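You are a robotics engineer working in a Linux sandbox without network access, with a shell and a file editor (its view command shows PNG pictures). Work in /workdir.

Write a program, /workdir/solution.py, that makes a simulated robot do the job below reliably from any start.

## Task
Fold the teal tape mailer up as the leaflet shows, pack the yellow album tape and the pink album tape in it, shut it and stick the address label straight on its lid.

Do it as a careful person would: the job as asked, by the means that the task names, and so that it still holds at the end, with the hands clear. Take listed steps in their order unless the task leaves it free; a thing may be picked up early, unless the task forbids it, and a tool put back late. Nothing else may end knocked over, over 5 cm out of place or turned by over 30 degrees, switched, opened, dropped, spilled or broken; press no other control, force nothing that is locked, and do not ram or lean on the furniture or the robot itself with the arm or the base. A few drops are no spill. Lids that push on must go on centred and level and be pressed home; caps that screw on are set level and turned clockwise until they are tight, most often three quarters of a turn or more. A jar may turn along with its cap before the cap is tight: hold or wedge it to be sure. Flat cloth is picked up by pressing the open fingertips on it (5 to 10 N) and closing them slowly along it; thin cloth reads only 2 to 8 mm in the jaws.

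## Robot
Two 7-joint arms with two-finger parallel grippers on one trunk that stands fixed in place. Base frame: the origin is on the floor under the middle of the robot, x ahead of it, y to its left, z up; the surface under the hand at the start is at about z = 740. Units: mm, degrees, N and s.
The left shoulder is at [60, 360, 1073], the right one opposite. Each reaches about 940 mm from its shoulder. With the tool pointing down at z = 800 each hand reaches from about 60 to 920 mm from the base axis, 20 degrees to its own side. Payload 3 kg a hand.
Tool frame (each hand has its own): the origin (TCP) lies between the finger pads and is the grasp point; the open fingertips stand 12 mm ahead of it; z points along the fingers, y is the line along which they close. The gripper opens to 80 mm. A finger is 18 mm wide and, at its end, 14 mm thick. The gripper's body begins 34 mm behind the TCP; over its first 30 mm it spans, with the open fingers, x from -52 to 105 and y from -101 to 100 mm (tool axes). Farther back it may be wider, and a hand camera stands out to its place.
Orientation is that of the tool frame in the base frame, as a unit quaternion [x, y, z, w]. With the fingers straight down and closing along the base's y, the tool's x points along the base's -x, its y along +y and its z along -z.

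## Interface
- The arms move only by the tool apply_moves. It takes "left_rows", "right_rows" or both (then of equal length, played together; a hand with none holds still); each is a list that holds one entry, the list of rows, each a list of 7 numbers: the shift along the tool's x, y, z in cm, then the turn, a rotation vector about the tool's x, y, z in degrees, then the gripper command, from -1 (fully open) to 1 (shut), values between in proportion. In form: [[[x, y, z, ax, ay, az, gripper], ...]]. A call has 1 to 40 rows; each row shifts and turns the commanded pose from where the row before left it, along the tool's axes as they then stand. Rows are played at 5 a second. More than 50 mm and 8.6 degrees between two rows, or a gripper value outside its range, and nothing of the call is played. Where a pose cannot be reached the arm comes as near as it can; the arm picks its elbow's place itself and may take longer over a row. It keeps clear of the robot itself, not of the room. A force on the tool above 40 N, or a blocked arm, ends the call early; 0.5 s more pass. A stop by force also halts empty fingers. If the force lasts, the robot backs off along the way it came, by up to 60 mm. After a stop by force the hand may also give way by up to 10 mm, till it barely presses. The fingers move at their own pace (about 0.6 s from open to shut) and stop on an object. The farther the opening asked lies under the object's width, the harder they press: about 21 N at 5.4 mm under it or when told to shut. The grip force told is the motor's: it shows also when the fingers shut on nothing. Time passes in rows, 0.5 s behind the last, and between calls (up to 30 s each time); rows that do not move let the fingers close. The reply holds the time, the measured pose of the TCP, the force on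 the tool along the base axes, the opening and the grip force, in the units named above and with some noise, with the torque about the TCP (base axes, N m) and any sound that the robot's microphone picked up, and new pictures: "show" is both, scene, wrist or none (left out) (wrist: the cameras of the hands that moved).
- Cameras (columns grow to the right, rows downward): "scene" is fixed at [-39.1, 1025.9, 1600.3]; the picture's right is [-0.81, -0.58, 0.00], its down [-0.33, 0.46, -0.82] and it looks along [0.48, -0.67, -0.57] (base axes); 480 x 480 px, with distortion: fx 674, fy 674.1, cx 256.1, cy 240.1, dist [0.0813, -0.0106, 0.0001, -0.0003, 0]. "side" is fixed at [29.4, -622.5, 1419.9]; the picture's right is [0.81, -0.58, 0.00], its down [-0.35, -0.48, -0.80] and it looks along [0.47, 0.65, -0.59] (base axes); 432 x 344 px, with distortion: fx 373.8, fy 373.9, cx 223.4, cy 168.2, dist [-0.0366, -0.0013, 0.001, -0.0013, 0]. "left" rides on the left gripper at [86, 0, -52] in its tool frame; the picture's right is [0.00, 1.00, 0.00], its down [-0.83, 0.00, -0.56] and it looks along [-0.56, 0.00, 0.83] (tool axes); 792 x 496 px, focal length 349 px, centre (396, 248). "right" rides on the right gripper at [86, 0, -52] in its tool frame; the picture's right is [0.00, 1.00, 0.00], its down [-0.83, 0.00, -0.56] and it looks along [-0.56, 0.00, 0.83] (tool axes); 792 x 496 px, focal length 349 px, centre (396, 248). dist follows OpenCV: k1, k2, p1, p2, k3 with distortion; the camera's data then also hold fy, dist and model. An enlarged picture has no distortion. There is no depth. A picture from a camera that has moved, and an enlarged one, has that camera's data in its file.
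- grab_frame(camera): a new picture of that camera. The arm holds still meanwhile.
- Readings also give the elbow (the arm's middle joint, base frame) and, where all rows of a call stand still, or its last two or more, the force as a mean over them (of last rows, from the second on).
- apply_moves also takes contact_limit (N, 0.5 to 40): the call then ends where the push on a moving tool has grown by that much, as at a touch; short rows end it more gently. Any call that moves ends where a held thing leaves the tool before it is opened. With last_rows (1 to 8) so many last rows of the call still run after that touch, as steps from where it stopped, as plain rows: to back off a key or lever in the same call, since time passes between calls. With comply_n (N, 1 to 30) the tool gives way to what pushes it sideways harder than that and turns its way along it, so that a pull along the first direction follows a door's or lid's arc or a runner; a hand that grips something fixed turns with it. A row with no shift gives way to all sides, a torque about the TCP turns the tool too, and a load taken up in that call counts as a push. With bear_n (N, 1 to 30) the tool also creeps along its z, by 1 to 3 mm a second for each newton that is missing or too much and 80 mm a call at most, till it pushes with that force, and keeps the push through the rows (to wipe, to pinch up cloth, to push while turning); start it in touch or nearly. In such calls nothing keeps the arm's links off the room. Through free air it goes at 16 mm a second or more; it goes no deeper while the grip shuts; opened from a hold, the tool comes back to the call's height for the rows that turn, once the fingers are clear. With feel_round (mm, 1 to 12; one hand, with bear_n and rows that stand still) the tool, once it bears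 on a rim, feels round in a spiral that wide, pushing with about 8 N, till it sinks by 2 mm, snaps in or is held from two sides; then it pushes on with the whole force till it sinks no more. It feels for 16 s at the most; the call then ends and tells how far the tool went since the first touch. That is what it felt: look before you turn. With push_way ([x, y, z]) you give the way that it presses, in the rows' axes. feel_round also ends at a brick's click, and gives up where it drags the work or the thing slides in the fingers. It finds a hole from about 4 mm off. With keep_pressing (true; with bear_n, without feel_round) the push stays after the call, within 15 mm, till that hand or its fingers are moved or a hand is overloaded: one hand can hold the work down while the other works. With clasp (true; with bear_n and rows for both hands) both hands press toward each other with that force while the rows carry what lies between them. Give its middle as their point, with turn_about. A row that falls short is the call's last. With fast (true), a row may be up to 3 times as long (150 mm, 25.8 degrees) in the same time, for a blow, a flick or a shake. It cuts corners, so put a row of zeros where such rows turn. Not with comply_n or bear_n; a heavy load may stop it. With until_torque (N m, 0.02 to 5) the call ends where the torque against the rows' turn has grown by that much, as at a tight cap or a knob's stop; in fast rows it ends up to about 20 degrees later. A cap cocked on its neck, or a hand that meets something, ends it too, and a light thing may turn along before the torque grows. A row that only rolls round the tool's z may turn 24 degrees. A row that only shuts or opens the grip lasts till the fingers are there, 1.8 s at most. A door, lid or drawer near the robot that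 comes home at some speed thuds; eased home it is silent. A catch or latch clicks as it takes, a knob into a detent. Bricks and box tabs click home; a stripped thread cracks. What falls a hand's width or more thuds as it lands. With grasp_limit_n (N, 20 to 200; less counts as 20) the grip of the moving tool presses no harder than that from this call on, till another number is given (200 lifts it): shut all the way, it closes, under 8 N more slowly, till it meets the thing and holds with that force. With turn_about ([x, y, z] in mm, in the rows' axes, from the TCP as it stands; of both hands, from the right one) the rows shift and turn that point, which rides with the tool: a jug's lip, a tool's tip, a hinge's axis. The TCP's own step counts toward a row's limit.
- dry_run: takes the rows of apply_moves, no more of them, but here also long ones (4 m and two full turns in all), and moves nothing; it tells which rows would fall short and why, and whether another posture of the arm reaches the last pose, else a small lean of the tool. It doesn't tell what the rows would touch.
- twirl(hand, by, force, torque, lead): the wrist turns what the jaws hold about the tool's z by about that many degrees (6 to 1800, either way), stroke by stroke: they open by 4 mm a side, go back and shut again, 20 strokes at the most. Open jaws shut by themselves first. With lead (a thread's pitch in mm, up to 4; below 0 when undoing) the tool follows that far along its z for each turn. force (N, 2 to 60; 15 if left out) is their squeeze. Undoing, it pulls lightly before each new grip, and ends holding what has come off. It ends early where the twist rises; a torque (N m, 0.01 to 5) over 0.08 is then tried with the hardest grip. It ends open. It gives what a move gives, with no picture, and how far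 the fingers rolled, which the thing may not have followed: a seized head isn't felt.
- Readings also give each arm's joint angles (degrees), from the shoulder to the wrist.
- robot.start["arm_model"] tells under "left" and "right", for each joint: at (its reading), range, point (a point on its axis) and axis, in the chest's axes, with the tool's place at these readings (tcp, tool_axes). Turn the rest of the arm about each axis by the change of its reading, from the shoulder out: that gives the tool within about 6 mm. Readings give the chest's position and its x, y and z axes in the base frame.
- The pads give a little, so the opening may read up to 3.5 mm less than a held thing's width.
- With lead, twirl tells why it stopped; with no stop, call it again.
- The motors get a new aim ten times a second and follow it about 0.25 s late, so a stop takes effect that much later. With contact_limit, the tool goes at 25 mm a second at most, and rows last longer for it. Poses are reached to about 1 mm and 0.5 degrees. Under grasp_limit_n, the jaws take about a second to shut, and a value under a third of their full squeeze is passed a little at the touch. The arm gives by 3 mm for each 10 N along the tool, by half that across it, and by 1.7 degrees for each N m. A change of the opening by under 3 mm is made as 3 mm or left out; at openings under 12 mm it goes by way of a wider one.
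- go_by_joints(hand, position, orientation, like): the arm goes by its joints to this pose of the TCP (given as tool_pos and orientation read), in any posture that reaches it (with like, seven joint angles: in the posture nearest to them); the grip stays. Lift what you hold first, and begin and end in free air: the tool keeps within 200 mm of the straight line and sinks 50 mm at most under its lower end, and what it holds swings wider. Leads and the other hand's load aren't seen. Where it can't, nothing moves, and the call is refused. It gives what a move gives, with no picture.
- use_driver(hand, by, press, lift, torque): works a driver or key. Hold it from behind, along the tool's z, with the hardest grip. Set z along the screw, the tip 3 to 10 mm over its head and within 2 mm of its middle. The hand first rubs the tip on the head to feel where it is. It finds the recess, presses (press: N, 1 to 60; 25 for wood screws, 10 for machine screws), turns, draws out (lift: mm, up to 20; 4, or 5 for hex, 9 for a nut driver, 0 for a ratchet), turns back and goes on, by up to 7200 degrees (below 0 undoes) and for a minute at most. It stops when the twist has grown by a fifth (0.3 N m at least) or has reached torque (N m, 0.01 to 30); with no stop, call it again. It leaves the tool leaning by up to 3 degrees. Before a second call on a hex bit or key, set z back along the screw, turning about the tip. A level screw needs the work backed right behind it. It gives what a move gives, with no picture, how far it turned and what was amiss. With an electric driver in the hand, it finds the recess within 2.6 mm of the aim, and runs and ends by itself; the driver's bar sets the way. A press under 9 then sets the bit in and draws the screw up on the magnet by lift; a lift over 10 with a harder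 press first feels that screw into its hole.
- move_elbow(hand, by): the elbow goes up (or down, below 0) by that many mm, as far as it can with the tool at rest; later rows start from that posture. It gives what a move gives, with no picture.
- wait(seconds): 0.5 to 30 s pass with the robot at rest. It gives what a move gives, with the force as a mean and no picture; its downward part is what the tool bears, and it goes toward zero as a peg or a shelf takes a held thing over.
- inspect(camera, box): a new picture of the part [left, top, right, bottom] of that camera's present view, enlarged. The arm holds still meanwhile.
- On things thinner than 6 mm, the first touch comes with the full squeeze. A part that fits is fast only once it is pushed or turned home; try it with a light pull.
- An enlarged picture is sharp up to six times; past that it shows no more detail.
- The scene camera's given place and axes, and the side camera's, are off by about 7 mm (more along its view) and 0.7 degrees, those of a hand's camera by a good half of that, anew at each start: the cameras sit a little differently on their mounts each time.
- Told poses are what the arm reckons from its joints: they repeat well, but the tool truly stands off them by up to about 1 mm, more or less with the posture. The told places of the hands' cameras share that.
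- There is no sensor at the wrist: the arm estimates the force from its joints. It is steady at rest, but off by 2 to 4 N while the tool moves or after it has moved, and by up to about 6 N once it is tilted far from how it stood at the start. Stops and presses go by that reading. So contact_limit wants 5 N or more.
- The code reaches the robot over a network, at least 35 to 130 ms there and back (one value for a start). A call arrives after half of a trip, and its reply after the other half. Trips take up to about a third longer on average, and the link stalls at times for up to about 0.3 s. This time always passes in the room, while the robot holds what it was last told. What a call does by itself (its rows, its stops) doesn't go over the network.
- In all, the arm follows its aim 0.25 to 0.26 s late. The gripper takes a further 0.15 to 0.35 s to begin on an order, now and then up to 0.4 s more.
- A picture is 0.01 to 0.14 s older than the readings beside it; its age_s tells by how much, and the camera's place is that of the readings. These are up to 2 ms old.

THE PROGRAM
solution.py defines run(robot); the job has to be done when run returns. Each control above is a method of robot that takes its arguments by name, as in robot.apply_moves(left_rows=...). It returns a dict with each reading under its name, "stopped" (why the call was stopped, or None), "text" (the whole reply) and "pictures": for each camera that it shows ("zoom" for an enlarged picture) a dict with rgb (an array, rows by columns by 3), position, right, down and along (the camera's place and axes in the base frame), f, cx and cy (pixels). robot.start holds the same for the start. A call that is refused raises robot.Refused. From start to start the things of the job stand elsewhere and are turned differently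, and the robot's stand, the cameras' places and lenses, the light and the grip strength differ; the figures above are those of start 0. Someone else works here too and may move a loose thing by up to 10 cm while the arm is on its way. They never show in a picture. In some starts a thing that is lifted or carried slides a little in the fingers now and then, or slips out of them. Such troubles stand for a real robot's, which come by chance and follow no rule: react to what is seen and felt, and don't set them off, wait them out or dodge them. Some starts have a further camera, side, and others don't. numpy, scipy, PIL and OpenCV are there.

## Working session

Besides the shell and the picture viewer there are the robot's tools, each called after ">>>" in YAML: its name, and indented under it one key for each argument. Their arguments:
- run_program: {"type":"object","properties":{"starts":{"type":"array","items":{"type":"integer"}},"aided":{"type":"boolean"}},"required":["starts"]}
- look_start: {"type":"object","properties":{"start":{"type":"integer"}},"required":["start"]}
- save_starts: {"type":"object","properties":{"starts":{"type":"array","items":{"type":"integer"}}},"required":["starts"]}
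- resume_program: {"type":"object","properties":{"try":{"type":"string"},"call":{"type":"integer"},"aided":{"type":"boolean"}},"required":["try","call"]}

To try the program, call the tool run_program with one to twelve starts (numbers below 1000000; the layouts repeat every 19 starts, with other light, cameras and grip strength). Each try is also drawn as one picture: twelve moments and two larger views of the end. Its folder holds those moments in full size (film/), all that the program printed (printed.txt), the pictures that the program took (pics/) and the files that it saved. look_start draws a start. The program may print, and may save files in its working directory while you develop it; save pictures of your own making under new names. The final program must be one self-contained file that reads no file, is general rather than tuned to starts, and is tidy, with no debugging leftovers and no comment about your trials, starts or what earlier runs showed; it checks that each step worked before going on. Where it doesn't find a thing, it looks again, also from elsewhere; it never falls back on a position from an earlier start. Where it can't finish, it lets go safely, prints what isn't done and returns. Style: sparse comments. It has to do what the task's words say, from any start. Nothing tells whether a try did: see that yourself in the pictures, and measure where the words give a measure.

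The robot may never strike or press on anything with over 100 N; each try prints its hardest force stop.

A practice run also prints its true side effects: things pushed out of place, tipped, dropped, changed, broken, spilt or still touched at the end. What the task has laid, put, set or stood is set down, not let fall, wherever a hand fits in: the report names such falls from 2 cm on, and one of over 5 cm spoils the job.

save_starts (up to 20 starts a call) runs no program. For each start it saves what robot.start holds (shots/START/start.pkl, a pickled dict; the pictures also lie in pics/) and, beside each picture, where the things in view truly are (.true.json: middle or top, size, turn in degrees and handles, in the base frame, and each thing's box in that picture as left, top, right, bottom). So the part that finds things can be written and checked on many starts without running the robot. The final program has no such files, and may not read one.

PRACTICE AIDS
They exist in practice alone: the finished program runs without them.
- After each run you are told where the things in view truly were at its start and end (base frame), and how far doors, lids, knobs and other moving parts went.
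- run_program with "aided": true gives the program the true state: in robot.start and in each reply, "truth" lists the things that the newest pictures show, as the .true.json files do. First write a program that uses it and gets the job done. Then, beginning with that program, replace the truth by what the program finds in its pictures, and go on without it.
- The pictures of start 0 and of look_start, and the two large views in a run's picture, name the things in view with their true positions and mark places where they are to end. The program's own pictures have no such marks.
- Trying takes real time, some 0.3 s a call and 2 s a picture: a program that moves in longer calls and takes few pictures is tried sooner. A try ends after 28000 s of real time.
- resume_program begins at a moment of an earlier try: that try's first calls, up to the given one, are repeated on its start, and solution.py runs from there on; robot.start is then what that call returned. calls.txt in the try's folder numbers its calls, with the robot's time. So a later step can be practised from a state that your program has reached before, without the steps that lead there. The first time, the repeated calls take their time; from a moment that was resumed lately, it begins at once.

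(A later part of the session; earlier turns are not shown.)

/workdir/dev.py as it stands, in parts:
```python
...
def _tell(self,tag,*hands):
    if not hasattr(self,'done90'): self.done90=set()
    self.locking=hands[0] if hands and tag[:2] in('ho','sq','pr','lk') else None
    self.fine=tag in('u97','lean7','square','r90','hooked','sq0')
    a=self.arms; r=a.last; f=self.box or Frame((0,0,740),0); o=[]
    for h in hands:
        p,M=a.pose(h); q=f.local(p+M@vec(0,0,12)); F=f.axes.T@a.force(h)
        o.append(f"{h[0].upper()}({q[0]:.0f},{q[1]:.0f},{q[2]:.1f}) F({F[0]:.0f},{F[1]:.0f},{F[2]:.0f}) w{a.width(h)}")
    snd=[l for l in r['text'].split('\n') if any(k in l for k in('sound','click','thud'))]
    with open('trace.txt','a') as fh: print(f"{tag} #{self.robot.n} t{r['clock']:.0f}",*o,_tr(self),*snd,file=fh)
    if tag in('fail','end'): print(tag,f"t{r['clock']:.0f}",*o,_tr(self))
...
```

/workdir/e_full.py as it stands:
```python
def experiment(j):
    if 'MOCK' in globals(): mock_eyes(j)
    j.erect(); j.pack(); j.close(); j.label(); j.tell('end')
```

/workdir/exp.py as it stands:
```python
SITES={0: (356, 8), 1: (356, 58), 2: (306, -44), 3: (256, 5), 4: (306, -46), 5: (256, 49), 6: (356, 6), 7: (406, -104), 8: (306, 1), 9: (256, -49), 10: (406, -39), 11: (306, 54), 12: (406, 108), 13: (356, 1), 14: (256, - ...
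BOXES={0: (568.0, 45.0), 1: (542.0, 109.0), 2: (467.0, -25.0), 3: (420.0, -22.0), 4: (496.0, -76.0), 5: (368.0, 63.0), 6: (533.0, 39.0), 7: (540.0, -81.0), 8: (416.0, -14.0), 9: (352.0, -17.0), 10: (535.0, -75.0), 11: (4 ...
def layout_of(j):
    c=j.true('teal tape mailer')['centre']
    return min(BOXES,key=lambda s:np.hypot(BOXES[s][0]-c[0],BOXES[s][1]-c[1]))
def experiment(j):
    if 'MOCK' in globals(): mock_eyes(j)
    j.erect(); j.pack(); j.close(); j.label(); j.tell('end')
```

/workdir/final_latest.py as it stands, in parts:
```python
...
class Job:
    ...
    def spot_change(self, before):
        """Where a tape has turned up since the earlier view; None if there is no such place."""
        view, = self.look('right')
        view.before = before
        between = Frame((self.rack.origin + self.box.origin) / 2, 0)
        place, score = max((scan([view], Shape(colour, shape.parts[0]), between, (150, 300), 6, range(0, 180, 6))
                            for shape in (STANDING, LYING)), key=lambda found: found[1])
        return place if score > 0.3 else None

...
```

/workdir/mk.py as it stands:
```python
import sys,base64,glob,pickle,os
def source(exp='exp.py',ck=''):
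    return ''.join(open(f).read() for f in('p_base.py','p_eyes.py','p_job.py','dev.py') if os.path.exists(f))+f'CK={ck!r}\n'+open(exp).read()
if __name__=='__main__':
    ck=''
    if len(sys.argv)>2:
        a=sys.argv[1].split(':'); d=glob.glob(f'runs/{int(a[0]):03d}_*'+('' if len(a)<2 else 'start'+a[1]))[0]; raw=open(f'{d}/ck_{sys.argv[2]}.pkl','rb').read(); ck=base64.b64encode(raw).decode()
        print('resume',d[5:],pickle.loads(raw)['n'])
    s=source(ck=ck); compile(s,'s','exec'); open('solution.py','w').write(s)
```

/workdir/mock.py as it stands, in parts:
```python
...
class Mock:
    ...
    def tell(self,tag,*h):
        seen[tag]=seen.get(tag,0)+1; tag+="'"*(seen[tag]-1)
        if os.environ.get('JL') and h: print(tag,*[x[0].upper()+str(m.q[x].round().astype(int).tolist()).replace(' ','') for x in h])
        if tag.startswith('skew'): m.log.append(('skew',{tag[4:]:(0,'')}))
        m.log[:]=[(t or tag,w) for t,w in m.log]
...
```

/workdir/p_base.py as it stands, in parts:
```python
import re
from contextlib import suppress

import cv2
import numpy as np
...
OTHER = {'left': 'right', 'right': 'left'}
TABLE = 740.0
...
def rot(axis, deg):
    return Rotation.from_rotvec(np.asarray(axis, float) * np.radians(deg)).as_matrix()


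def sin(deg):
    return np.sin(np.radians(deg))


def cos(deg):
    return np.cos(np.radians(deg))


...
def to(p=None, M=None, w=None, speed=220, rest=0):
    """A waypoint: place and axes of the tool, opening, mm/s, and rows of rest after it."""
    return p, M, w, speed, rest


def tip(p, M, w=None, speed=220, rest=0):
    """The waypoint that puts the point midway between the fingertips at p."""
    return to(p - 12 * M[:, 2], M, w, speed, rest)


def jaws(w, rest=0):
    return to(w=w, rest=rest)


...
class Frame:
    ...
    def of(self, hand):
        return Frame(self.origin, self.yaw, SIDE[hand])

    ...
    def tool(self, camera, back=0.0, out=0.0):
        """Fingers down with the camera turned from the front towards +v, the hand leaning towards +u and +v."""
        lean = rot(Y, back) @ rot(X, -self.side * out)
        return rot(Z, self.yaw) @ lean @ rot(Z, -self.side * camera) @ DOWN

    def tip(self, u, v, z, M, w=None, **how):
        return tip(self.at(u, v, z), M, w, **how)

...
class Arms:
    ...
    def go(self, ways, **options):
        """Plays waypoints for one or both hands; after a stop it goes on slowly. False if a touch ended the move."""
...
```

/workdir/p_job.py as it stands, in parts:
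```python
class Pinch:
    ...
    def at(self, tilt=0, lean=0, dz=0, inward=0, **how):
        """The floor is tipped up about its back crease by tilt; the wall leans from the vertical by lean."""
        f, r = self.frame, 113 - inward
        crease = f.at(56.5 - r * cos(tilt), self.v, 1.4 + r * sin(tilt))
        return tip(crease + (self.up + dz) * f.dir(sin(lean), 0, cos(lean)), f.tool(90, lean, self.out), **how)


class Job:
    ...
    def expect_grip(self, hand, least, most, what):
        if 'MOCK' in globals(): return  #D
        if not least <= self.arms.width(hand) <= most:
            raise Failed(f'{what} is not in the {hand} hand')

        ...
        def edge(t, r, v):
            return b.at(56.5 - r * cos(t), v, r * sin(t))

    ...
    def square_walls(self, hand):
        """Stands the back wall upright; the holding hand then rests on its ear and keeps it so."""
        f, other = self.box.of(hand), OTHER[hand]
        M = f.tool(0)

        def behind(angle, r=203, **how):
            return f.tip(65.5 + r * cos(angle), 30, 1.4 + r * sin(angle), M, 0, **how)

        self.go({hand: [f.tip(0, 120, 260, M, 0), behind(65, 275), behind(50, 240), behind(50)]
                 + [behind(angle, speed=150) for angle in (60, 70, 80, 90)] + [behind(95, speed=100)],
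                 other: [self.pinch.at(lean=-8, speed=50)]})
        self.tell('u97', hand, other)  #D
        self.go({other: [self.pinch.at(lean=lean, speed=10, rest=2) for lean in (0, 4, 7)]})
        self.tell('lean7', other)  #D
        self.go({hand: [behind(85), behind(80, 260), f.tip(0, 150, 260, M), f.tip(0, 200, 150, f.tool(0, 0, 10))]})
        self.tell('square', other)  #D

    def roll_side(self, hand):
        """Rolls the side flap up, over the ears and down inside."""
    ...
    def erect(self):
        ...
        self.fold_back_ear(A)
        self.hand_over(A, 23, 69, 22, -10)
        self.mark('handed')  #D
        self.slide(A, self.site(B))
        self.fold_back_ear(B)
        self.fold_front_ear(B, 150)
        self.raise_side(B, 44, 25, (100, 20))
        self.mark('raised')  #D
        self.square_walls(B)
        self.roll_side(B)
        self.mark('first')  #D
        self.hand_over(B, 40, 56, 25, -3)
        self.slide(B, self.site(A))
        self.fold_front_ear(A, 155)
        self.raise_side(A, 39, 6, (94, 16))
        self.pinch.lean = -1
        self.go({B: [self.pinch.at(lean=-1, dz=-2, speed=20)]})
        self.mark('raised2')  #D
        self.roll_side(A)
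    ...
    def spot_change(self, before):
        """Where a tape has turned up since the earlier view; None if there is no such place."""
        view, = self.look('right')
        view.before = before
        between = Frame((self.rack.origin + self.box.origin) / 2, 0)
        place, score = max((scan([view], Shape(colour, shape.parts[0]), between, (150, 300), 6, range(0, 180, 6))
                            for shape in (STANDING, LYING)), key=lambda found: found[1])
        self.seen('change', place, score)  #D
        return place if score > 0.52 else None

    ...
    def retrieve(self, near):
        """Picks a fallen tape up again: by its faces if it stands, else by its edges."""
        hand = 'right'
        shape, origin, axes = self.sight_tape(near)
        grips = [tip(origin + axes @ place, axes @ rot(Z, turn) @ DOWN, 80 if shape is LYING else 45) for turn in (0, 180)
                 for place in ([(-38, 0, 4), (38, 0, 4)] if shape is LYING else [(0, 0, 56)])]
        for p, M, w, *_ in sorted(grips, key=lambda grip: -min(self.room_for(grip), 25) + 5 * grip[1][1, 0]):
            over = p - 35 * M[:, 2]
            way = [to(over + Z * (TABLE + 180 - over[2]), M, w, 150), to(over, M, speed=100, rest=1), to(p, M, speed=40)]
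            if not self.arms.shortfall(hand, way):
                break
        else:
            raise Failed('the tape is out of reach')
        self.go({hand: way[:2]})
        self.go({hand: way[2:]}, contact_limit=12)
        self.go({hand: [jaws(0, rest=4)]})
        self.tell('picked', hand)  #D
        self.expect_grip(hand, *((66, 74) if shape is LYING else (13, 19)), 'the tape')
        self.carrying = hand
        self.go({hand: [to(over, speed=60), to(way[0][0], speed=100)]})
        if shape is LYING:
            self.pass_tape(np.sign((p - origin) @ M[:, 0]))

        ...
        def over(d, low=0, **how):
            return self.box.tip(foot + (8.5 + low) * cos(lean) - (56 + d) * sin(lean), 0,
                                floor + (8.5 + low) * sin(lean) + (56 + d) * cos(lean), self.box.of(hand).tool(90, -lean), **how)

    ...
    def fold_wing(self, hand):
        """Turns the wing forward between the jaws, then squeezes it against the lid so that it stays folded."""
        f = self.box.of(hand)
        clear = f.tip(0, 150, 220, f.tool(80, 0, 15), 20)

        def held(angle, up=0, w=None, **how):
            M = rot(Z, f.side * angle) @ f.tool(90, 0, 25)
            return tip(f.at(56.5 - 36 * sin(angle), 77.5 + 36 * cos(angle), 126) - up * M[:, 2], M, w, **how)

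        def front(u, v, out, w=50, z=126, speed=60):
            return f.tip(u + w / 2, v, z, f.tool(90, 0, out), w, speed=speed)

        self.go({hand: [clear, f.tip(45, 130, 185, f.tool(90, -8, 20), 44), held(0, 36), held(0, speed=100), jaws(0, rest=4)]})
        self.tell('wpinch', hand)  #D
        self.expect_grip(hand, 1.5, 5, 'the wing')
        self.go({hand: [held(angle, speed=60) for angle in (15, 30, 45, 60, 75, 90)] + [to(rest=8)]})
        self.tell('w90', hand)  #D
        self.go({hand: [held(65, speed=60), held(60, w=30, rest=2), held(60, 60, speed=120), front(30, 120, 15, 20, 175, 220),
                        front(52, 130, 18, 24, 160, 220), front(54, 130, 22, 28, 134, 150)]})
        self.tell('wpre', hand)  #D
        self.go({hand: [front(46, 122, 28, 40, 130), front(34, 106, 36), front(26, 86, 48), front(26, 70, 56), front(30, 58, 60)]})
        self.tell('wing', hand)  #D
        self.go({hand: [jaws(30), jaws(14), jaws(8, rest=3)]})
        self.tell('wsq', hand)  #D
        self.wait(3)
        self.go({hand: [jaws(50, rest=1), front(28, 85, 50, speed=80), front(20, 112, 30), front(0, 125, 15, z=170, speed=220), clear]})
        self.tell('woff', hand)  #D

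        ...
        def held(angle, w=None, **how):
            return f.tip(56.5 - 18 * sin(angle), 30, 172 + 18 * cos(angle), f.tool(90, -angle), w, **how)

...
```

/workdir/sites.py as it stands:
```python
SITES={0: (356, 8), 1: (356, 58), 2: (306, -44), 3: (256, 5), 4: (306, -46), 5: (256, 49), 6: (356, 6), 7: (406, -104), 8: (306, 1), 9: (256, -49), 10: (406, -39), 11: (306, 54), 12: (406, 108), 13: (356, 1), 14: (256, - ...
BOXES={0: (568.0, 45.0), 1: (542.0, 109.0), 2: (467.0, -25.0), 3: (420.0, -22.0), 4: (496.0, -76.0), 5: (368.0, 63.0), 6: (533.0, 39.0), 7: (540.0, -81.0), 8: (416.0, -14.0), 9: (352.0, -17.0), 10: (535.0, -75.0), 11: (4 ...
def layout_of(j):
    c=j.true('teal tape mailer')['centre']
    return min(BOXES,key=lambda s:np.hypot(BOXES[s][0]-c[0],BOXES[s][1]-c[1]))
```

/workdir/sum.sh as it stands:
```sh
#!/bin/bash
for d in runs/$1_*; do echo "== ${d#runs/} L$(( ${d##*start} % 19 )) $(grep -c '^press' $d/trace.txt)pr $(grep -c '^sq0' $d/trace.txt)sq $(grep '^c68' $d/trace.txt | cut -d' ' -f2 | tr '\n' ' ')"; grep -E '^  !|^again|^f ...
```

```bash
cd /workdir; python3 - <<'E'
s=open('p_job.py').read()
def R(a,b):
    global s
    assert s.count(a)==1,a
    s=s.replace(a,b)
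R("return place if score > 0.52 else None","return place if score > 0.3 else None")
R("""            way = [to(over + Z * (TABLE + 180 - over[2]), M, w, 150), to(over, M, speed=100, rest=1), to(p, M, speed=40)]
""","""            way = [to(over + Z * (TABLE + z - over[2]), M, w, 150, rest=1) for z in (180, max(105, over[2] - TABLE))] + [to(over), to(p)]
""")
open('p_job.py','w').write(s)
s=open('dev.py').read()
R("self.fine=tag in('u97',","self.fine=tag[:2]=='zz' or tag in('u97',")
open('dev.py','w').write(s)
E
cat > e_sq.py <<'E'
def experiment(j):
    B='right' if j.pinch.frame.side==1 else 'left'; A=OTHER[B]
    j.square_walls(B)
    for lean in (6,5,4,3,2,1):
        j.go({A:[j.pinch.at(lean=lean,speed=10,rest=5)]}); j.tell(f'zz{lean}',A)
    for lean in (3,5,7):
        j.go({A:[j.pinch.at(lean=lean,speed=10,rest=3)]}); j.tell(f'zz{lean}',A)
E
cat sites.py e_sq.py > exp.py; python3 mk.py 104:164 raised
```

```text
resume 104_start164 59
```

>>> resume_program:
  try: "104_start164"
  call: 59
  aided: true

```text
start 164: the program ran to its end; ended at 172 s after 12 calls; force stops 0; side effects: tape mailer front is still touched; tape mailer left back ear is still touched; picture: runs/105_start164/film.png
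truly, at the start (base frame, mm): teal tape mailer middle [551.0, 123.0, 741.0], turned -100.0 degrees; yellow album tape middle [571.0, -224.0, 783.0], turned -109.0 degrees; teal tape mailer inside top [554.0, 123.0, 743.0], turned -100.0 degrees; pink album tape middle [637.0, -247.0, 783.0], turned -109.0 degrees; address label middle [545.0, 454.0, 815.0], turned -82.0 degrees; teal tape mailer left wall top middle [577.0, 274.0, 741.0], turned to 0.0 degrees (shut 90.0, open 0.0); teal tape mailer left outer wall middle [571.0, 240.0, 741.0], turned to -0.0 degrees (shut 90.0, open 0.0); teal tape mailer left inner wall middle [583.0, 307.0, 741.0], turned to 0.0 degrees (shut 90.0, open 0.0); teal tape mailer left back ear middle [654.0, 216.0, 741.0], turned to 0.0 degrees (shut 90.0, open 0.0); teal tape mailer left front ear middle [486.0, 247.0, 741.0], turned to -0.0 degrees (shut 90.0, open 0.0); tape holder middle [604.0, -236.0, 751.0], turned -109.0 degrees; power tube middle [635.0, -407.0, 794.0], turned -90.0 degrees; label feeder middle [583.0, 459.0, 777.0], turned -82.0 degrees; pickup leaflet middle [826.0, -270.0, 873.0], turned 90.0 degrees; teal tape mailer back wall middle [636.0, 108.0, 741.0], turned to -0.0 degrees (shut 90.0, open 0.0); teal tape mailer left lid wing middle [738.0, 191.0, 741.0], turned to 0.0 degrees (shut 90.0, open 0.0)
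truly, at the end (base frame, mm): teal tape mailer middle [475.0, 103.0, 745.0], turned -90.0 degrees; yellow album tape middle [571.0, -224.0, 783.0], turned -109.0 degrees; teal tape mailer inside top [479.0, 103.0, 746.0], turned -90.0 degrees; pink album tape middle [637.0, -247.0, 783.0], turned -109.0 degrees; address label middle [545.0, 454.0, 815.0], turned -82.0 degrees; teal tape mailer left front ear middle [420.0, 213.0, 778.0], turned to -1.4 degrees (shut 90.0, open 0.0); teal tape mailer front wall middle [421.0, 103.0, 779.0], turned to 90.4 degrees (shut 90.0, open 0.0); teal tape mailer left outer wall middle [475.0, 222.0, 745.0], turned to 0.8 degrees (shut 90.0, open 0.0); teal tape mailer right inner wall middle [481.0, -50.0, 818.0], turned to 1.4 degrees (shut 90.0, open 0.0); teal tape mailer left back ear middle [517.0, 195.0, 777.0], turned to 74.1 degrees (shut 90.0, open 0.0); teal tape mailer left wall top middle [475.0, 256.0, 746.0], turned to -0.0 degrees (shut 90.0, open 0.0); teal tape mailer left inner wall middle [475.0, 289.0, 746.0], turned to -0.0 degrees (shut 90.0, open 0.0); teal tape mailer right wall top middle [479.0, -29.0, 793.0], turned to 1.3 degrees (shut 90.0, open 0.0); teal tape mailer back wall middle [541.0, 103.0, 771.0], turned to 76.0 degrees (shut 90.0, open 0.0); teal tape mailer right lid wing middle [566.0, 4.0, 853.0], turned to 1.4 degrees (shut 90.0, open 0.0); teal tape mailer right front ear middle [446.0, 16.0, 776.0], turned to 86.6 degrees (shut 90.0, open 0.0)
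truly, parts that move: teal tape mailer left wall top turns from 90 (shut) to 0 (open) degrees: 0 at the start, 0 to 0 on the way, -0 at the end; teal tape mailer left outer wall turns from 90 (shut) to 0 (open) degrees: -0 at the start, -0 to 1 on the way, 0.8 at the end; teal tape mailer left inner wall turns from 90 (shut) to 0 (open) degrees: 0 at the start, 0 to 0 on the way, -0 at the end; teal tape mailer left back ear turns from 90 (shut) to 0 (open) degrees: 0 at the start, 0 to 132 on the way, 74.1 at the end; teal tape mailer left front ear turns from 90 (shut) to 0 (open) degrees: -0 at the start, -1.9 to 0.4 on the way, -1.4 at the end; teal tape mailer back wall turns from 90 (shut) to 0 (open) degrees: -0 at the start, -0 to 136.6 on the way, 76 at the end; teal tape mailer left lid wing turns from 90 (shut) to 0 (open) degrees: 0 at the start, -5.1 to 0.2 on the way, -1 at the end; teal tape mailer front wall turns from 90 (shut) to 0 (open) degrees: 0 at the start, -31.7 to 92.4 on the way, 90.4 at the end
```

```bash
cd /workdir; d=$(ls -d runs/* | tail -1); echo $d; sed 's/ #[0-9]* t[0-9]*//; s/ w[0-9.]* / /g' $d/trace.txt | cut -c1-190
```

```text
runs/105_start164
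u97 R(48,-30,202.8) F(1,-0,-0) L(-59,69,23.5) F(-0,1,-0) box(0,0,2) y0 t1 BW=92.4 bw=92 fw=81 lbe=74 lfe=-2 lid=5
lean7 L(-53,69,25.8) F(-2,-1,6) box(2,0,3) y0 t2 BW=92.4 bw=92 fw=92 lbe=74 lfe=-2 lid=7 llw=-5 tuck=5
square L(-52,69,26.5) F(-0,-2,7) box(2,0,4) y0 t2 BW=92.4 bw=92 fw=92 lbe=74 lfe=-2
zz6 L(-53,70,25.1) F(0,-1,4) box(2,0,3) y0 t2 BW=92.4 bw=92 fw=92 lbe=74 lfe=-2
zz5 L(-53,69,24.0) F(1,-1,2) box(3,0,3) y0 t1 BW=92.2 bw=92 fw=92 lbe=74 lfe=-2
zz4 L(-54,70,23.8) F(1,-0,3) box(1,0,2) y0 t1 BW=90.2 bw=90 fw=92 lbe=74
zz3 L(-55,70,24.1) F(-0,0,1) box(2,0,3) y0 t1 BW=86.8 bw=87 fw=91 lbe=74
zz2 L(-55,70,23.9) F(0,-0,0) box(1,0,3) y0 t1 BW=78.3 bw=78 lbe=74
zz1 L(-55,70,24.2) F(1,-0,-1) box(2,0,3) y0 t1 BW=76.3 bw=76 lbe=74 rfe=86
zz3 L(-55,69,25.1) F(-1,0,2) box(1,0,3) y0 t2 BW=76.0 bw=76 lbe=74 rfe=86
zz5 L(-54,69,27.1) F(-4,1,8) box(2,0,4) y0 t3 BW=76.0 bw=76 lbe=74 rfe=87
zz7 L(-53,69,28.7) F(-7,1,14) box(2,0,5) y0 t4 BW=76.0 bw=76 lbe=74 rfe=87
```

```bash
cd /workdir; python3 - <<'E'
s=open('p_job.py').read()
def R(a,b):
    global s
    assert s.count(a)==1,a
    s=s.replace(a,b)
R("""        self.go({hand: [behind(85), behind(80, 260), f.tip(0, 150, 260, M), f.tip(0, 200, 150, f.tool(0, 0, 10))]})
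        self.tell('square', other)  #D
""","""        self.go({hand: [behind(85), behind(80, 260), f.tip(0, 150, 260, f.tool(30))]})
        self.tell('square', other)  #D

    def on_wing(self, hand, angle, up=0, w=None, **how):
        f = self.box.of(hand)
        M = rot(Z, f.side * angle) @ f.tool(90, 0, 25)
        return tip(f.at(56.5 - 36 * sin(angle), 77.5 + 36 * cos(angle), 126) - up * M[:, 2], M, w, **how)

    def beside_wing(self, hand):
        f = self.box.of(hand)
        return f.tip(0, 150, 220, f.tool(80, 0, 15), 20)

    def pinch_wing(self, hand):
        f = self.box.of(hand)
        self.go({hand: [self.beside_wing(hand), f.tip(45, 130, 185, f.tool(90, -8, 20), 44), self.on_wing(hand, 0, 36),
                        self.on_wing(hand, 0, speed=100), jaws(0, rest=4)]})
        self.tell('wpinch', hand)  #D
        self.expect_grip(hand, 1.5, 5, 'the wing')

    def clear_wing(self, hand):
        \"\"\"Flexes the lid's wing back a little, or the side flap would catch its edge.\"\"\"
        f = self.box.of(hand)
        self.pinch_wing(hand)
        self.go({hand: [self.on_wing(hand, -12), self.on_wing(hand, -23, rest=5), self.on_wing(hand, -8), jaws(24, rest=2),
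                        self.on_wing(hand, -8, 50, speed=120), self.beside_wing(hand), f.tip(0, 200, 150, f.tool(0, 0, 10), 0)]})
        self.tell('zzwing', hand)  #D
""")
a=s.index("        clear = f.tip(0, 150, 220, f.tool(80, 0, 15), 20)\n"); b=s.index("        def front(u, v, out")
s=s[:a]+"        held = partial(self.on_wing, hand)\n\n"+s[b:]
R("""        self.go({hand: [clear, f.tip(45, 130, 185, f.tool(90, -8, 20), 44), held(0, 36), held(0, speed=100), jaws(0, rest=4)]})
        self.tell('wpinch', hand)  #D
        self.expect_grip(hand, 1.5, 5, 'the wing')
""","""        self.pinch_wing(hand)
""")
R("""front(20, 112, 30), front(0, 125, 15, z=170, speed=220), clear]})""","""front(20, 112, 30), front(0, 125, 15, z=170, speed=220),
                        self.beside_wing(hand)]})""")
R("""        self.square_walls(B)
""","""        self.square_walls(B)
        self.clear_wing(B)
""")
open('p_job.py','w').write(s)
s=open('p_base.py').read()
R("from contextlib import suppress\n","from contextlib import suppress\nfrom functools import partial\n")
open('p_base.py','w').write(s)
E
cat sites.py e_full.py > exp.py; LIM=4 python3 mock.py exp.py 2>&1 | cut -c1-200 | grep -v '^lab\|^skew\|^peel'
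cat > e_sq.py <<'E'
def experiment(j):
    B='right' if j.pinch.frame.side==1 else 'left'; A=OTHER[B]
    j.square_walls(B); j.clear_wing(B); j.roll_side(B); j.tell('end')
E
cat sites.py e_sq.py > exp.py; python3 mk.py 104:164 raised
```

```text
in | R:lid body [19x 0]
out | R:lid body [19x 0]
zzwing | R:pickup body [11x 2]; R:picksup cam [15]
wpinch | R:pickup body [3:2 5:1 9:2 14 15 16:2]
off | R:pickup body [7:3]
wing | R j2 [7:2 10:2 12:3]
wing' | L j2 [7:4 10:4 12:4]
T138 | R:pickup l6 [8:4]
turned | nearR  [15:-4]
be1 | L:labelfe l5p [15:3]
be' | R:picksup body [15]
be1' | R:picksup body [15:2]
end | Jr:pickup l6 [15]
resume 104_start164 59
```

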